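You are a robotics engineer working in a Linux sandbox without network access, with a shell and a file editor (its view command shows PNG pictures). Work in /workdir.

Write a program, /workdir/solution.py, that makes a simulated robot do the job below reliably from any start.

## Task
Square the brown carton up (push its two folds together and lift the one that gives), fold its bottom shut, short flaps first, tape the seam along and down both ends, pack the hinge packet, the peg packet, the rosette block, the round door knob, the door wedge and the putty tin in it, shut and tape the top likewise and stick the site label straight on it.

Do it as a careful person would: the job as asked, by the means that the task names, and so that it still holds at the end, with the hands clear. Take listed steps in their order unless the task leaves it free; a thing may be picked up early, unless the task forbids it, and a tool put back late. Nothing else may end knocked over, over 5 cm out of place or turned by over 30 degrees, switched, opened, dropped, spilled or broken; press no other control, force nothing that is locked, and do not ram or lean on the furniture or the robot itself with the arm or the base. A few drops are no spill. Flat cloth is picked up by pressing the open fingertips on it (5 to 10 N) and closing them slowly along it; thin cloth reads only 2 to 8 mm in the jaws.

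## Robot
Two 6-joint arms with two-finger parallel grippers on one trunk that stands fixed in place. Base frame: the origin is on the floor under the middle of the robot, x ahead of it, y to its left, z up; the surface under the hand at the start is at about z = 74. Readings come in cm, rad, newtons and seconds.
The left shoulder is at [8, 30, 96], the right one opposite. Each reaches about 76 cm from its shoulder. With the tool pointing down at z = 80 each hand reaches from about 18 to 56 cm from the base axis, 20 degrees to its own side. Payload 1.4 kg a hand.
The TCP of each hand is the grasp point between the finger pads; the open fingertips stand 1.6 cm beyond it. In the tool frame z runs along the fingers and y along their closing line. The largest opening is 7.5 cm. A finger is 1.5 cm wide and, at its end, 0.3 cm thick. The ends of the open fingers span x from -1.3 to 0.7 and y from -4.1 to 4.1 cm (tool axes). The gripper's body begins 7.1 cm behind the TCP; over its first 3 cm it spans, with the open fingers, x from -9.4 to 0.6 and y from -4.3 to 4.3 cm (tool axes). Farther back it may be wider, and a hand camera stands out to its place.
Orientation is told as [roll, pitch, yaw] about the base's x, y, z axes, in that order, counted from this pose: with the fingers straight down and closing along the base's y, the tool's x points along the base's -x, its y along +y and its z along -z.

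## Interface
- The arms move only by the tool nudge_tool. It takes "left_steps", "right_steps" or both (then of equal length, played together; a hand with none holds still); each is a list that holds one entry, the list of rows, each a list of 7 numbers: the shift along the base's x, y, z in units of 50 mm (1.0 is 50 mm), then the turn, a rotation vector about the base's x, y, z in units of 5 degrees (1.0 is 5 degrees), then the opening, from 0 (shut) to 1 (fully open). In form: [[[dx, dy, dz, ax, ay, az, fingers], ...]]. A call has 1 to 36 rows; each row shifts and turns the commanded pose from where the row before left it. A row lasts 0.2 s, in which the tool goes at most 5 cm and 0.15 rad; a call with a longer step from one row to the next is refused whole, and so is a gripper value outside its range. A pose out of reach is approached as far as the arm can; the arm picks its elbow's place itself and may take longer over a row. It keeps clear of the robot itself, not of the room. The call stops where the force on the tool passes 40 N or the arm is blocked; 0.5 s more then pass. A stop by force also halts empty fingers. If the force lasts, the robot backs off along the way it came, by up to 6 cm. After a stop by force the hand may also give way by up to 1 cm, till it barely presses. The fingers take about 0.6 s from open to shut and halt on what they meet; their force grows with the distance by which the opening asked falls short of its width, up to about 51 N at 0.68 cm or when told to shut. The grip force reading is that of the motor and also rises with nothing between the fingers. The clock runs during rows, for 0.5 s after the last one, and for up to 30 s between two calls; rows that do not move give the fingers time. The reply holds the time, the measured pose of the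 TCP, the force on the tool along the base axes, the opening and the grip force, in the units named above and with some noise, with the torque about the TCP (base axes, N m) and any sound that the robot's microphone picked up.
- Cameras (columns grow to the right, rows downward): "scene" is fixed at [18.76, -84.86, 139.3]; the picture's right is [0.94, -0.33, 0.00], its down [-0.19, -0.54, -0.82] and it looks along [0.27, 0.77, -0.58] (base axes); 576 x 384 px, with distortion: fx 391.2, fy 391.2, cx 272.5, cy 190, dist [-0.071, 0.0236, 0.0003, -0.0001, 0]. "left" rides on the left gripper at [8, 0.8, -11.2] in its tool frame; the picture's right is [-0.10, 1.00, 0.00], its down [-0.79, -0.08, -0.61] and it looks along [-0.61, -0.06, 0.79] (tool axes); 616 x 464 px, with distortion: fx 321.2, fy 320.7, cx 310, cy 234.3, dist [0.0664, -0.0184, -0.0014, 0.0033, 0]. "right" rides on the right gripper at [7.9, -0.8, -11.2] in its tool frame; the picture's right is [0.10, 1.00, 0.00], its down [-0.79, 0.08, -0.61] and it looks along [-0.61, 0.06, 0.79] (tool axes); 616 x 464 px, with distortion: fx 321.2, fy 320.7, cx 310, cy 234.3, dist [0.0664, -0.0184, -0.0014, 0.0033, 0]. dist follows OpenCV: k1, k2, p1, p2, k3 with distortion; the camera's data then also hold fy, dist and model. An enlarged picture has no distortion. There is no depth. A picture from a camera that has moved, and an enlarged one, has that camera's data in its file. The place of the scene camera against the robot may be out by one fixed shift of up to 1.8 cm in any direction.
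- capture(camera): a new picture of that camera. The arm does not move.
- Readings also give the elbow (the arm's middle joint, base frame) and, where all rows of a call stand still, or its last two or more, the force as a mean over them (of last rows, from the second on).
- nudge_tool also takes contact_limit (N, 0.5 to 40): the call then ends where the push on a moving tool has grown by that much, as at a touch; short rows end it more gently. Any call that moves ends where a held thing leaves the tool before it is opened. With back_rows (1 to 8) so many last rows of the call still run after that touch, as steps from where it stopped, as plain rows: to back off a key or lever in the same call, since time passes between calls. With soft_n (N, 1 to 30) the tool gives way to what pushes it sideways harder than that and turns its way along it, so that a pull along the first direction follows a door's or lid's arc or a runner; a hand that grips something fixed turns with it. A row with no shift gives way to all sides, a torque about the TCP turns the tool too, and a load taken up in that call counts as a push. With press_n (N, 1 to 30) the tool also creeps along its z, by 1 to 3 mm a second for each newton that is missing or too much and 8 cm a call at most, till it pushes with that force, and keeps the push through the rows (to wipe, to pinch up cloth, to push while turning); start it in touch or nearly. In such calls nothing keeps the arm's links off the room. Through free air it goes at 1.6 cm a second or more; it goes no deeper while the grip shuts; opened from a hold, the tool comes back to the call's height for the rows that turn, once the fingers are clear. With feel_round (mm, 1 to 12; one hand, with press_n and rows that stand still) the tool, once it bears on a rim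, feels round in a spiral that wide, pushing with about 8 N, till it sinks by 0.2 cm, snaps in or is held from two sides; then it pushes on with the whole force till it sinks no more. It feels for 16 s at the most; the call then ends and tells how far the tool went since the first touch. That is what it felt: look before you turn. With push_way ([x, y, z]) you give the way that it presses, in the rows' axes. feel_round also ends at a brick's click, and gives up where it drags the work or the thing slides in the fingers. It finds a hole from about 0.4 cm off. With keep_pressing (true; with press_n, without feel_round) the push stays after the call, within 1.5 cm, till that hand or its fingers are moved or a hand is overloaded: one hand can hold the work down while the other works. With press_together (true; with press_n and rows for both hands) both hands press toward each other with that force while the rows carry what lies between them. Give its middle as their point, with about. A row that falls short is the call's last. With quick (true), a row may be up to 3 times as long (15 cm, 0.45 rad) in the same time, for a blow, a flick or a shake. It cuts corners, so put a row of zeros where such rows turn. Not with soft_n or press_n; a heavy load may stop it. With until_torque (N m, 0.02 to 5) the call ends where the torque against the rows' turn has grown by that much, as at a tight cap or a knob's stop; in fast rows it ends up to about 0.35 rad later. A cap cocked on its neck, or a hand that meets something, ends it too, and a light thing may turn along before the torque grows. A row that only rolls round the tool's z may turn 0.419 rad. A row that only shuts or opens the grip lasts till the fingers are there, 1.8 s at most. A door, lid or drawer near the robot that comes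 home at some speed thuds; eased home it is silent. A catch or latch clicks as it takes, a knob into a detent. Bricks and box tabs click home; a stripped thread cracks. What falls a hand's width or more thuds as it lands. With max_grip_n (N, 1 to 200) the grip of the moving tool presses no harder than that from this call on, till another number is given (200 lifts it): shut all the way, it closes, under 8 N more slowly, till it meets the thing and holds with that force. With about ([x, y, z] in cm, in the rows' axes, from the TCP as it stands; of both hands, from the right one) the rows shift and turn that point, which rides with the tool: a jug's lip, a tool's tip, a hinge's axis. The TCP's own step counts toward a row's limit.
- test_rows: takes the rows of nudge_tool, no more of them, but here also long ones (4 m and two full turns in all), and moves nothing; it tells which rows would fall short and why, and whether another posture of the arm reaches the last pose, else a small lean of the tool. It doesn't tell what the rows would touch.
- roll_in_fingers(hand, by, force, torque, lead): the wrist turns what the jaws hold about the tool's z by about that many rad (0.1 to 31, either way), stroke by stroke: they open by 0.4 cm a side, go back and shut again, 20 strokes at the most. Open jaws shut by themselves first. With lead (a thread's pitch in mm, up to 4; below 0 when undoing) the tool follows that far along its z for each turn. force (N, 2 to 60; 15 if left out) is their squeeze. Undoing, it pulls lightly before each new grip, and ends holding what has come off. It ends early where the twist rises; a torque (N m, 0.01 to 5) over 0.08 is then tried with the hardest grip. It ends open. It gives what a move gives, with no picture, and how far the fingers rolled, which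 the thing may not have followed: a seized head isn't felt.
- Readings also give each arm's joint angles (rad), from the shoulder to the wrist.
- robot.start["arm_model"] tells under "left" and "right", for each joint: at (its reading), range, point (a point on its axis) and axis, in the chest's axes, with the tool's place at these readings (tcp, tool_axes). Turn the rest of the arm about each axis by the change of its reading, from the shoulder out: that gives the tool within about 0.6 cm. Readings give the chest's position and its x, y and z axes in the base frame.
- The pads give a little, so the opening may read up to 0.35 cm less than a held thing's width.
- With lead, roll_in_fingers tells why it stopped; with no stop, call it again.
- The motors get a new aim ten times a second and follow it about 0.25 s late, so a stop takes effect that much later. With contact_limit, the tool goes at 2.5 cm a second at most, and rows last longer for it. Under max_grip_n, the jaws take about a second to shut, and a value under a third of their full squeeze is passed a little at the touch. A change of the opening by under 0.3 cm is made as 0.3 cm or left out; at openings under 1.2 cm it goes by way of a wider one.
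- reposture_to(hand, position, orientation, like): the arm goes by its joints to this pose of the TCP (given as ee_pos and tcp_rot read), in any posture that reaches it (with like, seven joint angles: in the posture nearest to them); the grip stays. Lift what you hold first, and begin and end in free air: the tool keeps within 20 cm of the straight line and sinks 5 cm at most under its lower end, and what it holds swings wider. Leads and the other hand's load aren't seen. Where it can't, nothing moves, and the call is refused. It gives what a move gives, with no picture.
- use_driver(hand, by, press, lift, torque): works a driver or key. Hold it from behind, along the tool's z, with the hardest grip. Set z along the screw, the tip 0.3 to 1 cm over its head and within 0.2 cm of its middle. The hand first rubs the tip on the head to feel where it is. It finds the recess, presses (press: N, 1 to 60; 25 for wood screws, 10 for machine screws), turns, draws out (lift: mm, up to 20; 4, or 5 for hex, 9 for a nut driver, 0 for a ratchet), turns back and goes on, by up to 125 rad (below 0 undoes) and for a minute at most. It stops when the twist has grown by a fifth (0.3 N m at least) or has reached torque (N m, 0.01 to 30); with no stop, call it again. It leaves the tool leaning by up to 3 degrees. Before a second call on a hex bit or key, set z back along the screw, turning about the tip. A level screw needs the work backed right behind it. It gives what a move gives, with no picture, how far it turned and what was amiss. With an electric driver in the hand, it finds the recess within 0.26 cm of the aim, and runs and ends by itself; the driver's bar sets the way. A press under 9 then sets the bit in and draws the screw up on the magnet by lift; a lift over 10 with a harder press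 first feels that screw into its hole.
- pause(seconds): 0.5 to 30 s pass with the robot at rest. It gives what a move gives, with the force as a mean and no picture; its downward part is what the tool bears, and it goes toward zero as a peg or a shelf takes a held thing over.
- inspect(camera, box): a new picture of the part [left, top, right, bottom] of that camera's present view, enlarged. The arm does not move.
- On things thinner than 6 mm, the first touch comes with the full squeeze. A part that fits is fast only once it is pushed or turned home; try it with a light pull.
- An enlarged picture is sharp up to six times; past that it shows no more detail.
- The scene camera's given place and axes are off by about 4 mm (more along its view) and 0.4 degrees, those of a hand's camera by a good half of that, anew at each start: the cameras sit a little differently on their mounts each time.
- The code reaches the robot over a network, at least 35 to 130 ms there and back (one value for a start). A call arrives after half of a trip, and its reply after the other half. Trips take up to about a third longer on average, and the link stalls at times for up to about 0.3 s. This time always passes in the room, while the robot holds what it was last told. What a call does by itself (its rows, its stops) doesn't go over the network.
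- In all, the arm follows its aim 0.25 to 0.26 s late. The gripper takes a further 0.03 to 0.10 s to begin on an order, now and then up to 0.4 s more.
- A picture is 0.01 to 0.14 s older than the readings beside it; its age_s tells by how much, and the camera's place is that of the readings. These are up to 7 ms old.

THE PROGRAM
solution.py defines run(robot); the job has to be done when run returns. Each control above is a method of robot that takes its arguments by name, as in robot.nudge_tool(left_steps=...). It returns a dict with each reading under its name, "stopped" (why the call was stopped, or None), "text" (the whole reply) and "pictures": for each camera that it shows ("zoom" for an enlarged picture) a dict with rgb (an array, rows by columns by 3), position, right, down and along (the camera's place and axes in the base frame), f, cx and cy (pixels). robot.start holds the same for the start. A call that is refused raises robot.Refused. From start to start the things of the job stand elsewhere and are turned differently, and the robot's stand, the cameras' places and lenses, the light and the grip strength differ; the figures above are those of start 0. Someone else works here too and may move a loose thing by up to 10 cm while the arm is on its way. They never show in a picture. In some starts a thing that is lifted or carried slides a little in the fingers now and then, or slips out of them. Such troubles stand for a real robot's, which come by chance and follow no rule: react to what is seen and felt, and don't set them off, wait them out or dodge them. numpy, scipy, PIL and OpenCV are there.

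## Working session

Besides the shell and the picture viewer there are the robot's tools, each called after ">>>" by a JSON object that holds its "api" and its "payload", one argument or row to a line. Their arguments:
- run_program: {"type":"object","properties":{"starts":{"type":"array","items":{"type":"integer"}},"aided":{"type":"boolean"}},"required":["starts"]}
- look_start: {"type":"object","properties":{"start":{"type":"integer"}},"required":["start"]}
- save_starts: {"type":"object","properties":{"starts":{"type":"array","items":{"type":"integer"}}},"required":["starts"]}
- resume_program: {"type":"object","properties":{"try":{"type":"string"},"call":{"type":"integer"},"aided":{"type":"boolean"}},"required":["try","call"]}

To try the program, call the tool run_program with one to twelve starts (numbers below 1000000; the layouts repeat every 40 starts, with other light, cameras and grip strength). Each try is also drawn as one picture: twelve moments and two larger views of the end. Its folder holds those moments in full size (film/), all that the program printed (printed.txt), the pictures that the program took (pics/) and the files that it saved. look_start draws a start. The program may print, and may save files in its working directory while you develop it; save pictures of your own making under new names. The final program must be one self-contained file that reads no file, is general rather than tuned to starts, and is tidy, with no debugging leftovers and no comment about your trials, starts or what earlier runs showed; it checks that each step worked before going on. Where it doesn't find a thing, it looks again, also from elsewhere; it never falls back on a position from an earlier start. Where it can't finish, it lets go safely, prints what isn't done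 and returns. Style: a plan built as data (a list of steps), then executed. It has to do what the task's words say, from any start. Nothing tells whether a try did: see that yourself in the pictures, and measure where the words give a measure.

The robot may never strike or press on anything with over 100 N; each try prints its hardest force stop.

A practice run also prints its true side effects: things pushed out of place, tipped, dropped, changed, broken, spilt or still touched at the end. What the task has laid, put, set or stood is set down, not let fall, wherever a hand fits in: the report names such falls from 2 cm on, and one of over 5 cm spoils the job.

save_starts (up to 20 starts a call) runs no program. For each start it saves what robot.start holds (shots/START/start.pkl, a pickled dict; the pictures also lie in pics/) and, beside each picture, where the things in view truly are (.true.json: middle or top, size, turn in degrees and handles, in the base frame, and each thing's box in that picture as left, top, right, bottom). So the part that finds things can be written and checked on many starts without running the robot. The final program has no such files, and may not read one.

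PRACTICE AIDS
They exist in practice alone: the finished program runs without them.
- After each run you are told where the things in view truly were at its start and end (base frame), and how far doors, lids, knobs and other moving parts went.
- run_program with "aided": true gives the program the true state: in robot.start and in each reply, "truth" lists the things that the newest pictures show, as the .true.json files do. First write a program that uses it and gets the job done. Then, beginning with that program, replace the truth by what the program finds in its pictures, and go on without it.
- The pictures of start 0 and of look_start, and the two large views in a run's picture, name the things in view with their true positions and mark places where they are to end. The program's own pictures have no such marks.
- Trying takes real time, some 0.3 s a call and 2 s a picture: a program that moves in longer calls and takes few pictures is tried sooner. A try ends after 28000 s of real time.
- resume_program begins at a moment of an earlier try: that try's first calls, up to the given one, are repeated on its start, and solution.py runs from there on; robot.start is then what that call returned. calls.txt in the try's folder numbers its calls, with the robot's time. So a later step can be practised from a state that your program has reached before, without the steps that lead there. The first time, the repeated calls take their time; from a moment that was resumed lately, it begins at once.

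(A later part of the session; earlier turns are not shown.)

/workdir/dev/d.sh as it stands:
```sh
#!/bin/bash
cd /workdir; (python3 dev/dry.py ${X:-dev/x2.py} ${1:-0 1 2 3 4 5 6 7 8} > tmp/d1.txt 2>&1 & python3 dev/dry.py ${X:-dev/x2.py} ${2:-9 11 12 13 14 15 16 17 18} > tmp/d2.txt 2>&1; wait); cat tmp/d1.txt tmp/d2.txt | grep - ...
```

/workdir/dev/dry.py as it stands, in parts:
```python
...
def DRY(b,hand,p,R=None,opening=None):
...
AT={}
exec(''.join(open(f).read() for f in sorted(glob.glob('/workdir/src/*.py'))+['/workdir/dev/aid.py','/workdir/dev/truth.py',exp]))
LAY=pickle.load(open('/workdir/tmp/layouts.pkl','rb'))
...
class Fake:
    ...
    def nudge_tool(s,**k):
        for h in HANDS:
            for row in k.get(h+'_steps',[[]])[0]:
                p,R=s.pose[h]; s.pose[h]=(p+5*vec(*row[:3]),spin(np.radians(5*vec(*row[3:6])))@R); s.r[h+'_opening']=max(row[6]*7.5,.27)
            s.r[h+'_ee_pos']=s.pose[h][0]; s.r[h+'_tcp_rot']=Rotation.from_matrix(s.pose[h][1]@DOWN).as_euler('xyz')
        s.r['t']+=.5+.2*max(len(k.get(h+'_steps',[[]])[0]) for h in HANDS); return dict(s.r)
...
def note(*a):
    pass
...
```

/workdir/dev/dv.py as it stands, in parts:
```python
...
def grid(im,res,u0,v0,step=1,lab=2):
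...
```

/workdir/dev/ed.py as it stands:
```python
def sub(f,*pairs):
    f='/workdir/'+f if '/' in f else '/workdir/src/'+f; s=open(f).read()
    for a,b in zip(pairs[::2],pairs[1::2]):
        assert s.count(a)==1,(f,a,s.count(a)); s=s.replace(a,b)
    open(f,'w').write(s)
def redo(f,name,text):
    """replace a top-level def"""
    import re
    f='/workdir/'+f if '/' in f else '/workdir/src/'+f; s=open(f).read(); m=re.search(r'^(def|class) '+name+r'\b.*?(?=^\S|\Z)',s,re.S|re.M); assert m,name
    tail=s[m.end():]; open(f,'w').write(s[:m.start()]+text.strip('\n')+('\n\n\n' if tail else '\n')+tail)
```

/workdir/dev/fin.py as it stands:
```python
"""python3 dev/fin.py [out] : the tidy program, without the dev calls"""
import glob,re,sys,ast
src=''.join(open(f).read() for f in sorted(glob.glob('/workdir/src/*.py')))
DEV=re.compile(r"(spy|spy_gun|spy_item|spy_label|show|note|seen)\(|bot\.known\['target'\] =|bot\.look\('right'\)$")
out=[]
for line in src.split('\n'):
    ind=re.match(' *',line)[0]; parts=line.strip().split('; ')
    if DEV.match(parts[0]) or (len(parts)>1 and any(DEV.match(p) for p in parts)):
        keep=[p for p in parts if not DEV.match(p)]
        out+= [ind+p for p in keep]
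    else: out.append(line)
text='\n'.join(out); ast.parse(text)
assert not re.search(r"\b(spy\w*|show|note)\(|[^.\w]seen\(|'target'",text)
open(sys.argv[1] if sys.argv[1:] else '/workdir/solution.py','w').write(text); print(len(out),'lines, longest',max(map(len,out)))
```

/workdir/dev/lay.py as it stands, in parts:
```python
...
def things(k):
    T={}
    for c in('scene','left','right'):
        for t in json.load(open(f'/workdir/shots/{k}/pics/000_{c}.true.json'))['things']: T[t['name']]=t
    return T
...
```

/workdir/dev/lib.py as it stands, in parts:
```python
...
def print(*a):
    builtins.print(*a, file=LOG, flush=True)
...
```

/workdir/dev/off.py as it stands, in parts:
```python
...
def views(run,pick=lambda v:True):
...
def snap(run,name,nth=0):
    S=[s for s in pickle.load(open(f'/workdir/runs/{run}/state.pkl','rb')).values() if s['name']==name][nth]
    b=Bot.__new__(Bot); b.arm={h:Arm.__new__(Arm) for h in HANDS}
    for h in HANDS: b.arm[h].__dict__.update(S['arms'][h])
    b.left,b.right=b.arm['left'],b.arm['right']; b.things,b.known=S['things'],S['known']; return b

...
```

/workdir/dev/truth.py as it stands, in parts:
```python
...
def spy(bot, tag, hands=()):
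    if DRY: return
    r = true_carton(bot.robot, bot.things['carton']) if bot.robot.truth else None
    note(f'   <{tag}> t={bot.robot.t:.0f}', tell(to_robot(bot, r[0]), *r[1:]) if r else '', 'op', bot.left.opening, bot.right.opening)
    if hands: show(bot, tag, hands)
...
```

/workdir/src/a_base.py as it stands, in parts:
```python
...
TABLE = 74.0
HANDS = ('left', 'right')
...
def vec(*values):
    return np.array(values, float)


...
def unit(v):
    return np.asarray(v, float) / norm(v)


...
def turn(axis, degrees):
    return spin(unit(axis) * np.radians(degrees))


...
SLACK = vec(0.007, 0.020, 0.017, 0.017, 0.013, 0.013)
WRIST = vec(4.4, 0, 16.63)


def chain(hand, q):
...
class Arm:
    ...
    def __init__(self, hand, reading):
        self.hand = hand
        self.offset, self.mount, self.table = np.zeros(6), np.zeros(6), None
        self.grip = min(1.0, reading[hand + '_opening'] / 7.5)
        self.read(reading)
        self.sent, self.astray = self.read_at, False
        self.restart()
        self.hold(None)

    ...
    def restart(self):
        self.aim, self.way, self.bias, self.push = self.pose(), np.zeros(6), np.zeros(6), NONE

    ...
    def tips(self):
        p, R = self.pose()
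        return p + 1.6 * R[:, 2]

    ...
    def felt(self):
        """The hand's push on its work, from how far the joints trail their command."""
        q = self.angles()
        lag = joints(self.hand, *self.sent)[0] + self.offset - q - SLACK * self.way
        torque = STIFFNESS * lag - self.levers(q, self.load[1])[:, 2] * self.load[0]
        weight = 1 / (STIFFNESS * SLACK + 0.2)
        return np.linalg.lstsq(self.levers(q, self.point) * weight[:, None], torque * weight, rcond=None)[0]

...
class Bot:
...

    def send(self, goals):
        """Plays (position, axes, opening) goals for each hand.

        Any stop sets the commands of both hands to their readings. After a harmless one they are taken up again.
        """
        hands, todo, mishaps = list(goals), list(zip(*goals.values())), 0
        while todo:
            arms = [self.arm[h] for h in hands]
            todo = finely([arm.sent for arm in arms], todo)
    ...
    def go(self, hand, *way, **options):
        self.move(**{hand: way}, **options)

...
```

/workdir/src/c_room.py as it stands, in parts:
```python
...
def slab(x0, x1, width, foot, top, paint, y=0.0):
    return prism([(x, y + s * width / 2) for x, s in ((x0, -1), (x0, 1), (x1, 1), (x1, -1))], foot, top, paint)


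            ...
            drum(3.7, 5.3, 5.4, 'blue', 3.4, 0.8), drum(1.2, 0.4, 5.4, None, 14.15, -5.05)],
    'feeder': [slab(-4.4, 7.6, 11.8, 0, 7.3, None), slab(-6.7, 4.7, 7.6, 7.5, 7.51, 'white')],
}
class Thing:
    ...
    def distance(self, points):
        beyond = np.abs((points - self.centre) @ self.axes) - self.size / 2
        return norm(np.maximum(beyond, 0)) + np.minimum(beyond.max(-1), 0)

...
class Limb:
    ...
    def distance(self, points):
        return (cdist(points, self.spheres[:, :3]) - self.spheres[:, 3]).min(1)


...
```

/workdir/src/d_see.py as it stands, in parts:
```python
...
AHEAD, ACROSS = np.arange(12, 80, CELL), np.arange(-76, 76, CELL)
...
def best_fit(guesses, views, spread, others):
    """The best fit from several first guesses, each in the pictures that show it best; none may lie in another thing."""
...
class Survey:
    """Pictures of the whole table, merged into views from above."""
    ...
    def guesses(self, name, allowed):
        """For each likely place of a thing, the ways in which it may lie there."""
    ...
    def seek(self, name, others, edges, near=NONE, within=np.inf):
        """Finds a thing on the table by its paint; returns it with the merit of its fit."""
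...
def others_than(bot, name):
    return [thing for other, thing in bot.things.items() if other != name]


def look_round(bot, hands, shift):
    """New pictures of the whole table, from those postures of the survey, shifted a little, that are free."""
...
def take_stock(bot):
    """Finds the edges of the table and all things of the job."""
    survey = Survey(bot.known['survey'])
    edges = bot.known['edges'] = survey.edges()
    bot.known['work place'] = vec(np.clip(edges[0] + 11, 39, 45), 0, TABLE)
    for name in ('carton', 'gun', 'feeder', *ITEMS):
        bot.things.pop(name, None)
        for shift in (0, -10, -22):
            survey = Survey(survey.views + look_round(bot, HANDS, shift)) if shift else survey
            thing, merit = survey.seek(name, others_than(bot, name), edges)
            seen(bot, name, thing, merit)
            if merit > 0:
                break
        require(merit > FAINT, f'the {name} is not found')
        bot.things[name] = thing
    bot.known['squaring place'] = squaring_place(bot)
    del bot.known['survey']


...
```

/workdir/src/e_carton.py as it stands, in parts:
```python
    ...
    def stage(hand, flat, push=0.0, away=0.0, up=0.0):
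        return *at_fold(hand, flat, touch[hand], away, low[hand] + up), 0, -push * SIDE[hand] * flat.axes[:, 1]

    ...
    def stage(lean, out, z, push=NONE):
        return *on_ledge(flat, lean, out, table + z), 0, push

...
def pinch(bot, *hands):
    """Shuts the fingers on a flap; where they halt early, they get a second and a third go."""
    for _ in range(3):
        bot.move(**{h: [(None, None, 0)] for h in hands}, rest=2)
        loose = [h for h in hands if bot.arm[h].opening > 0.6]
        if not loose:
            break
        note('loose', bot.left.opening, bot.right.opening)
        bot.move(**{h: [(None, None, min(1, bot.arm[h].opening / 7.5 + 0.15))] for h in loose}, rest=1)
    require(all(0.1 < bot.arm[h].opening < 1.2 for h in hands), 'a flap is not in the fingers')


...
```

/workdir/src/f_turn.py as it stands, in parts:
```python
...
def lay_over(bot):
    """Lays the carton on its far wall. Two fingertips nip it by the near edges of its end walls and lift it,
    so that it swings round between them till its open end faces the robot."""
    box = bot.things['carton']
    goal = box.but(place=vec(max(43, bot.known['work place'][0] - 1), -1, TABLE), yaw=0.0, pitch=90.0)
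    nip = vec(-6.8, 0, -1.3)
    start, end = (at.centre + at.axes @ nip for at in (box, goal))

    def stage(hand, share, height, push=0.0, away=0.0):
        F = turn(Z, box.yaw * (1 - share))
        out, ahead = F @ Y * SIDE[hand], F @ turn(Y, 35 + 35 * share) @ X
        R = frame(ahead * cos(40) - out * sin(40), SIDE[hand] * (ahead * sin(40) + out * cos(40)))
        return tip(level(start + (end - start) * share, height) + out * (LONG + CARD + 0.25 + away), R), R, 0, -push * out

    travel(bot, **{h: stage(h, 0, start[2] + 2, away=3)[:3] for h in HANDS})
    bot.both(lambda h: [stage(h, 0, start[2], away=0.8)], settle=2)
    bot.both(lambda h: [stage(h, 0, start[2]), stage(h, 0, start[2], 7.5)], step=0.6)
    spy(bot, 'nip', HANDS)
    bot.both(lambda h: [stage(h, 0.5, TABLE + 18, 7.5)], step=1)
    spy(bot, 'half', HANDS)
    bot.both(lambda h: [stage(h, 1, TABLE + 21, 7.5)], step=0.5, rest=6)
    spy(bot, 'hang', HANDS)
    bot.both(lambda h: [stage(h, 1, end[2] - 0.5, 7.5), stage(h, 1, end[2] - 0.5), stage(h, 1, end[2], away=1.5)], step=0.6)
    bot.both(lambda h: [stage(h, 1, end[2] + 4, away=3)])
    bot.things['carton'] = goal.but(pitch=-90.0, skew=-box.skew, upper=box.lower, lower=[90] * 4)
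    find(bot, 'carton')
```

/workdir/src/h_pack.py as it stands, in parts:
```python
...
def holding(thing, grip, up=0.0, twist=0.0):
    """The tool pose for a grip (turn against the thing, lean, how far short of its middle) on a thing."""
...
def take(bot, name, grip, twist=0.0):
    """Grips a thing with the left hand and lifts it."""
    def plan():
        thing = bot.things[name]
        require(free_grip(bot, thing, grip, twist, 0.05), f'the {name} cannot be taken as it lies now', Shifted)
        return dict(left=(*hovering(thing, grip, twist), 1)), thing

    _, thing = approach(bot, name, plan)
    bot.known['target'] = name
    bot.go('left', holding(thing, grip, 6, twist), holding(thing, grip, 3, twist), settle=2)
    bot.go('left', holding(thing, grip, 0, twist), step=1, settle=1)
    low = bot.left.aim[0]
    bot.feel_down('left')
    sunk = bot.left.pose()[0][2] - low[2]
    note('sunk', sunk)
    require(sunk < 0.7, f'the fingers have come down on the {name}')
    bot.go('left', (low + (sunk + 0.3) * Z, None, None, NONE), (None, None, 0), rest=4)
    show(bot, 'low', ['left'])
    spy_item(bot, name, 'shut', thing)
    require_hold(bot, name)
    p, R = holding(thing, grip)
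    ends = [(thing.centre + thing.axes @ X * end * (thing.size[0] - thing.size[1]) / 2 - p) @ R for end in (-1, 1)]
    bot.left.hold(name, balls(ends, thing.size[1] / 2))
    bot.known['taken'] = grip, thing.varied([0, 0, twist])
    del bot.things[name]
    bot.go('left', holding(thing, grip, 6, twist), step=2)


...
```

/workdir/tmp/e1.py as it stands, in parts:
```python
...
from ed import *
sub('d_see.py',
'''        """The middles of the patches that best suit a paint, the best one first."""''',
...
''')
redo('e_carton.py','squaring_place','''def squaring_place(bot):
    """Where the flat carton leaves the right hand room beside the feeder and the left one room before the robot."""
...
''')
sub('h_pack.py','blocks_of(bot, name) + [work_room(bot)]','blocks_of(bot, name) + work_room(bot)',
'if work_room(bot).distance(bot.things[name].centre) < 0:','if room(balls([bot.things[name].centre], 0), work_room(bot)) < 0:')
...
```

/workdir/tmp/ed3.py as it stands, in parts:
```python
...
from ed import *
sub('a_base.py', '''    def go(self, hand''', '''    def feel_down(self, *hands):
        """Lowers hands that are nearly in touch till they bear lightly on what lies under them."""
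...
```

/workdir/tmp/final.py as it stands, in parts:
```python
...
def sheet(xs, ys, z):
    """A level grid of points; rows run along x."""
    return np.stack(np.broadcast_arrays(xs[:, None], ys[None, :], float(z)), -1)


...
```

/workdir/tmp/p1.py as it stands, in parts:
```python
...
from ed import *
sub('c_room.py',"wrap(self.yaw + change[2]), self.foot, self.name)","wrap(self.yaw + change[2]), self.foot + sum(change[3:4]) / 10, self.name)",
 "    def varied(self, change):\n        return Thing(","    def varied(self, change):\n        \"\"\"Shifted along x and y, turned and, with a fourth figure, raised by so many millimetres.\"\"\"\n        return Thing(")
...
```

```bash
cd /workdir; python3 - <<'E'
import sys; sys.path.insert(0,'dev')
from ed import *
sub('c_room.py', "slab(-4.4, 7.6, 11.8, 0, 7.3, None)", "slab(-3.5, 7.35, 11.9, 0, 7.2, None)")
E
cat > tmp/f42.py <<'E'
import sys; sys.path.insert(0,'dev')
from off import *
for run in sys.argv[1:]:
    V,D=views(run, lambda v: v.tag=='calibrate'); V=[v for v in V if hasattr(v,'table') and v.camera!='scene']
    try: b=snap(run,'take_stock')
    except IndexError: continue
    t=[v.truth['site label'] for v in V if 'site label' in v.truth][0]; tf=b.known['tf']
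    p=turn(Z,tf[2])@(vec(*t['centre'])+turn(Z,t['yaw']+90)@X)+vec(*tf[:2],0)
    S=Survey(V); grid=sheet(AHEAD,ACROSS,TABLE); others=[b.things['gun']]; front,right,left=b.known['edges']
    allowed=(grid[...,0]>front)&(grid[...,1]>right)&(others[0].distance(grid)>.5)
    out=[]
    for g in list(S.guesses('feeder',allowed))[:2]:
        f,m=best_fit(g,V,[2,2,25],others); out.append('%.2f %s %d'%(m,(f.centre-p)[:2].round(1),f.yaw-t['yaw']-90-tf[2]))
    print(run,out,flush=True)
E
(timeout 550 python3 tmp/f42.py 116_start{40,44,45,57,61,62,65,67} > tmp/a.txt & timeout 550 python3 tmp/f42.py 115_start{5,12,14,21,23} 111_start{82,87,89} > tmp/b.txt; wait); cat tmp/a.txt tmp/b.txt; cat src/i_label.py | sed -n 1,60p
```

```text
116_start40 ['0.08 [ 0.1 -0.2] 0', '-0.20 [-12.5 -21.9] -31']
116_start44 ['0.08 [-0.2 -0.3] 0', '-0.16 [33.5 31.3] 12']
116_start45 ['0.11 [-0.  -0.1] 0', '-0.02 [-13.9 -23.6] 2']
116_start57 ['0.11 [ 0.2 -0.5] 0', '-0.23 [  1.4 -19.1] 38']
116_start61 ['-0.12 [31.6 26.9] 74', '0.08 [-0.   0.1] 0']
116_start62 ['0.11 [ 0.1 -0.2] 0', '-0.12 [26.5 31.5] -16']
116_start65 ['0.10 [ 0.1 -0.1] 0', '-0.06 [ -5.6 -23.8] 16']
116_start67 ['0.10 [ 0.2 -0.5] 0', '-0.13 [-13.7 -20.6] -2']
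115_start5 ['0.10 [ 0.1 -0. ] 0', '-0.15 [-25.1   5.2] 8']
115_start12 ['0.10 [-0.1 -0.4] 0', '-0.13 [21.5 36.3] 85']
115_start14 ['0.09 [0. 0.] 0', '-0.01 [ -3.4 -19.1] -5']
115_start21 ['0.09 [-0.   0.2] 0', '-0.14 [33.7 25.1] -22']
115_start23 ['0.07 [ 0.1 -0.1] -2', '-0.20 [-25.6  26.9] -28']
111_start82 ['0.11 [ 0.1 -0.1] 0', '-0.22 [-18.6 -23.5] 8']
111_start87 ['0.12 [0.1 0.1] 0', '-0.06 [-14.4 -24.9] 0']
111_start89 ['0.11 [-0.  -0.2] 0', '-0.25 [-29.7 -22.7] -2']


# ---------------------------------------------------------------- the label

class Label:
    """The label, running from one end along a heading; it slopes down by an angle, and by its curl more at the far end."""

    def __init__(self, end, yaw, slope=0.0, curl=0.0):
        self.end, self.yaw, self.slope, self.curl = end, yaw, slope, curl
        angles = slope + curl * vec(0, 0.55, 0.85, 1)[:, None]
        self.spine = end + np.cumsum([NONE, *(2.85 * (cos(angles) * (turn(Z, yaw) @ X) - sin(angles) * Z))], 0)
        self.centre = self.spine[2]

    def varied(self, change):
        end = self.end + vec(*change[:2], 0) + change[4] / 10 * unit(self.spine[1] - self.end)
        return Label(end, self.yaw + change[2], self.slope + change[3], self.curl)

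    def shape(self):
        left, right = (self.spine + side * turn(Z, self.yaw) @ Y for side in (3.8, -3.8))
        rim = np.vstack([left, right[::-1]])
        return np.stack([left[:-1], left[1:], right[1:], right[:-1]], 1), np.stack([rim, np.roll(rim, -1, 0)], 1), np.array(['white'] * 4)


def label_grip(yaw, tilt, aside):
    """Tool axes for holding the end of a label that runs along a heading, with that end bent up by the tilt."""
    F = turn(Z, yaw) @ turn(Y, tilt)
    return frame(F @ vec(cos(aside), sin(aside), 0), F @ Z)


def lower_tip(p, R, opening):
    """The waypoint with the tip of the lower finger at p."""
    return tip(p + opening / 2 * R[:, 1], R), R, opening / 7.5


def held_label(tips, yaw, tilt):
    return Label(tips - 1.8 * turn(Z, yaw) @ turn(Y, tilt) @ X, yaw, tilt, 18)


def take_label(bot):
    """Slips a finger under the end of the label that stands out from the feeder, pinches it and peels the label off."""
    def stages(tilt, aside):
        ahead, R = feeder.axes[:, 0], label_grip(feeder.yaw, tilt, aside)
        end = level(feeder.centre - 6.7 * ahead, TABLE + 7.5)
        below = (1.5 * sin(tilt) + depth * cos(tilt)) * Z
        offsets = -1.5 * ahead - below, 1.5 * cos(tilt) * ahead - below, 1.5 * ahead + 0.2 * Z
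        return [lower_tip(end + offset, R, (2.1 + depth) / cos(tilt)) for offset in offsets]

    def merit(grip):
        return min(2.0, *(clearance(bot, 'right', (p, R), 7.5 * opening, blocks_of(bot, 'feeder')) for p, R, opening in stages(*grip)))

    bot.right.hold(None)
    feeder, depth = find(bot, 'feeder', hands=['right']), 1.4 if 'label grip' in bot.known else 0.8
    tilt, aside = max([(tilt, aside) for tilt in range(25, 70, 5) for aside in (0, 15)], key=merit)
    way, ahead = stages(tilt, aside), feeder.axes[:, 0]
    p, R, opening = way[-1]
    travel(bot, right=(way[0][0] + 4 * Z, R, way[0][2]))
    bot.known['target'] = 'feeder'
    bot.go('right', way[0], step=1.5, settle=2)
    spy_label(bot, 'before')
    bot.go('right', *way[1:], step=0.5, rest=1)
```

```bash
cd /workdir; python3 - <<'E'
import sys; sys.path.insert(0,'dev')
from ed import *
sub('a_base.py', "        self.sent, self.astray = self.read_at, False\n        self.restart()", "        self.sent, self.astray, self.squeeze = self.read_at, False, FULL_GRIP\n        self.restart()",
 "WRIST = vec(4.4, 0, 16.63)\n", "WRIST = vec(4.4, 0, 16.63)\nFULL_GRIP, GENTLE_GRIP = 200, 30\n",
 "    def send(self, goals):", """    def limit_grip(self, hand, newtons):
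        arm = self.arm[hand]
        if arm.squeeze != newtons:
            self.take(self.robot.nudge_tool(**{hand + '_steps': [[[0.0] * 6 + [arm.grip]]]}, max_grip_n=newtons))
            arm.squeeze = newtons

    def send(self, goals):""")
sub('e_carton.py', '''they get a second and a third go."""
''', '''they get a second and a third go."""
    for h in hands:
        bot.limit_grip(h, FULL_GRIP)
''')
sub('h_pack.py', "    bot.known['target'] = name\n    bot.go('left', holding(thing, grip, 6, twist), holding(thing, grip, 3, twist), settle=2)", "    bot.known['target'] = name\n    bot.limit_grip('left', GENTLE_GRIP)\n    bot.go('left', holding(thing, grip, 6, twist), holding(thing, grip, 3, twist), settle=2)")
sub('f_turn.py', "nip = vec(-6.8, 0, -1.3)", "nip = vec(-5.6, 0, -1.9)",
 "stage(h, 0, start[2], 7.5)], step=0.6)\n    spy(bot, 'nip', HANDS)", "stage(h, 0, start[2], 8.5)], step=0.6)\n    spy_nip(bot, 'nip')",
 "TABLE + 18, 7.5)], step=1)\n    spy(bot, 'half', HANDS)", "TABLE + 17.5, 8.5)], step=1)\n    spy_nip(bot, 'half')",
 "[stage(h, 1, TABLE + 21, 7.5)], step=0.5, rest=6)\n    spy(bot, 'hang', HANDS)", "[stage(h, 1, TABLE + 21, 8.5)], step=0.5, rest=6)\n    spy_nip(bot, 'hang')",
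 "end[2] - 0.5, 7.5), stage", "end[2] - 0.5, 8.5), stage")
sub('d_see.py', """        for shift in (0, -10, -22):
            survey = Survey(survey.views + look_round(bot, HANDS, shift)) if shift else survey
            thing, merit = survey.seek(name, others_than(bot, name), edges)
""", """        thing, merit = None, -1.0
        for shift in (0, -10, -22):
            survey = Survey(survey.views + look_round(bot, HANDS, shift)) if shift else survey
            thing, merit = max((thing, merit), survey.seek(name, others_than(bot, name), edges), key=lambda found: found[1])
""")
open('dev/truth.py','a').write('''
def spy_nip(bot, tag):
    if DRY or not bot.robot.truth: return
    T = bot.robot.truth; tf = bot.known['tf']; M = lambda n: turn(Z, tf[2]) @ vec(*T['brown carton ' + n]['centre']) + vec(*tf[:2], 0)
    c = (M('left wall') + M('right wall')) / 2; z = unit(M('left bottom flap') + M('right bottom flap') - M('left top flap') - M('right top flap'))
    a = np.degrees(np.arctan2(z[0], z[2])); F = turn(Y, a)
    note(f'   <{tag}> angle {a:.0f}', *[(F.T @ (bot.arm[h].tips() - c)).round(1) for h in HANDS], 'P', bot.left.felt().round(1), bot.right.felt().round(1))
''')
E
grep -n "spy" dev/fin.py; grep -n "class\|def " dev/dry.py | head -20; X=dev/x2.py N=20 dev/d.sh "0 4 5 21" "22 25 27 7"; dev/b.sh dev/x2.py
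```

```text
4:DEV=re.compile(r"(spy|spy_gun|spy_item|spy_label|show|note|seen)\(|bot\.known\['target'\] =|bot\.look\('right'\)$")
13:assert not re.search(r"\b(spy\w*|show|note)\(|[^.\w]seen\(|'target'",text)
5:def DRY(b,hand,p,R=None,opening=None):
22:def lay(k):
39:class Fake:
41:    def __init__(s,k):
48:    def nudge_tool(s,**k):
54:    def pause(s,seconds): s.r['t']+=seconds; return dict(s.r)
56:def note(*a):
58:def calibrate(b): to_posture(b,REST)
59:def require(c,m,k=0):
61:def refit(b,*a,**k): b.known['last views']=[]; return True
62:def sight_roller(b): pass
63:def sight_label(b,e,s): return e,b.things['carton']
64:def taped(*a): return 1
66:def cut_tape(b):
70:def roller_at(b):
73:def take_stock(bot):
  7 fold_long_flaps: margin -0.13 l [38. 12. 96.] q=[  4.  42.  81.  95.  13. -78.] Lfold_long_flaps:40
  5 lay_tape: feeder 0.5 r [ 40. -25.  98.] Lroll:2
  7 lay_tape: feeder 0.5 r [ 40. -23.  98.] Lroll:2
  25 pack_one: putty tin 0.6 l [72. 25. 76.] Ltake:17
```

```bash
cd /workdir; sed -i 's/(spy|spy_gun|/(spy|spy_nip|spy_gun|/' dev/fin.py
```

```text
(no output)
```

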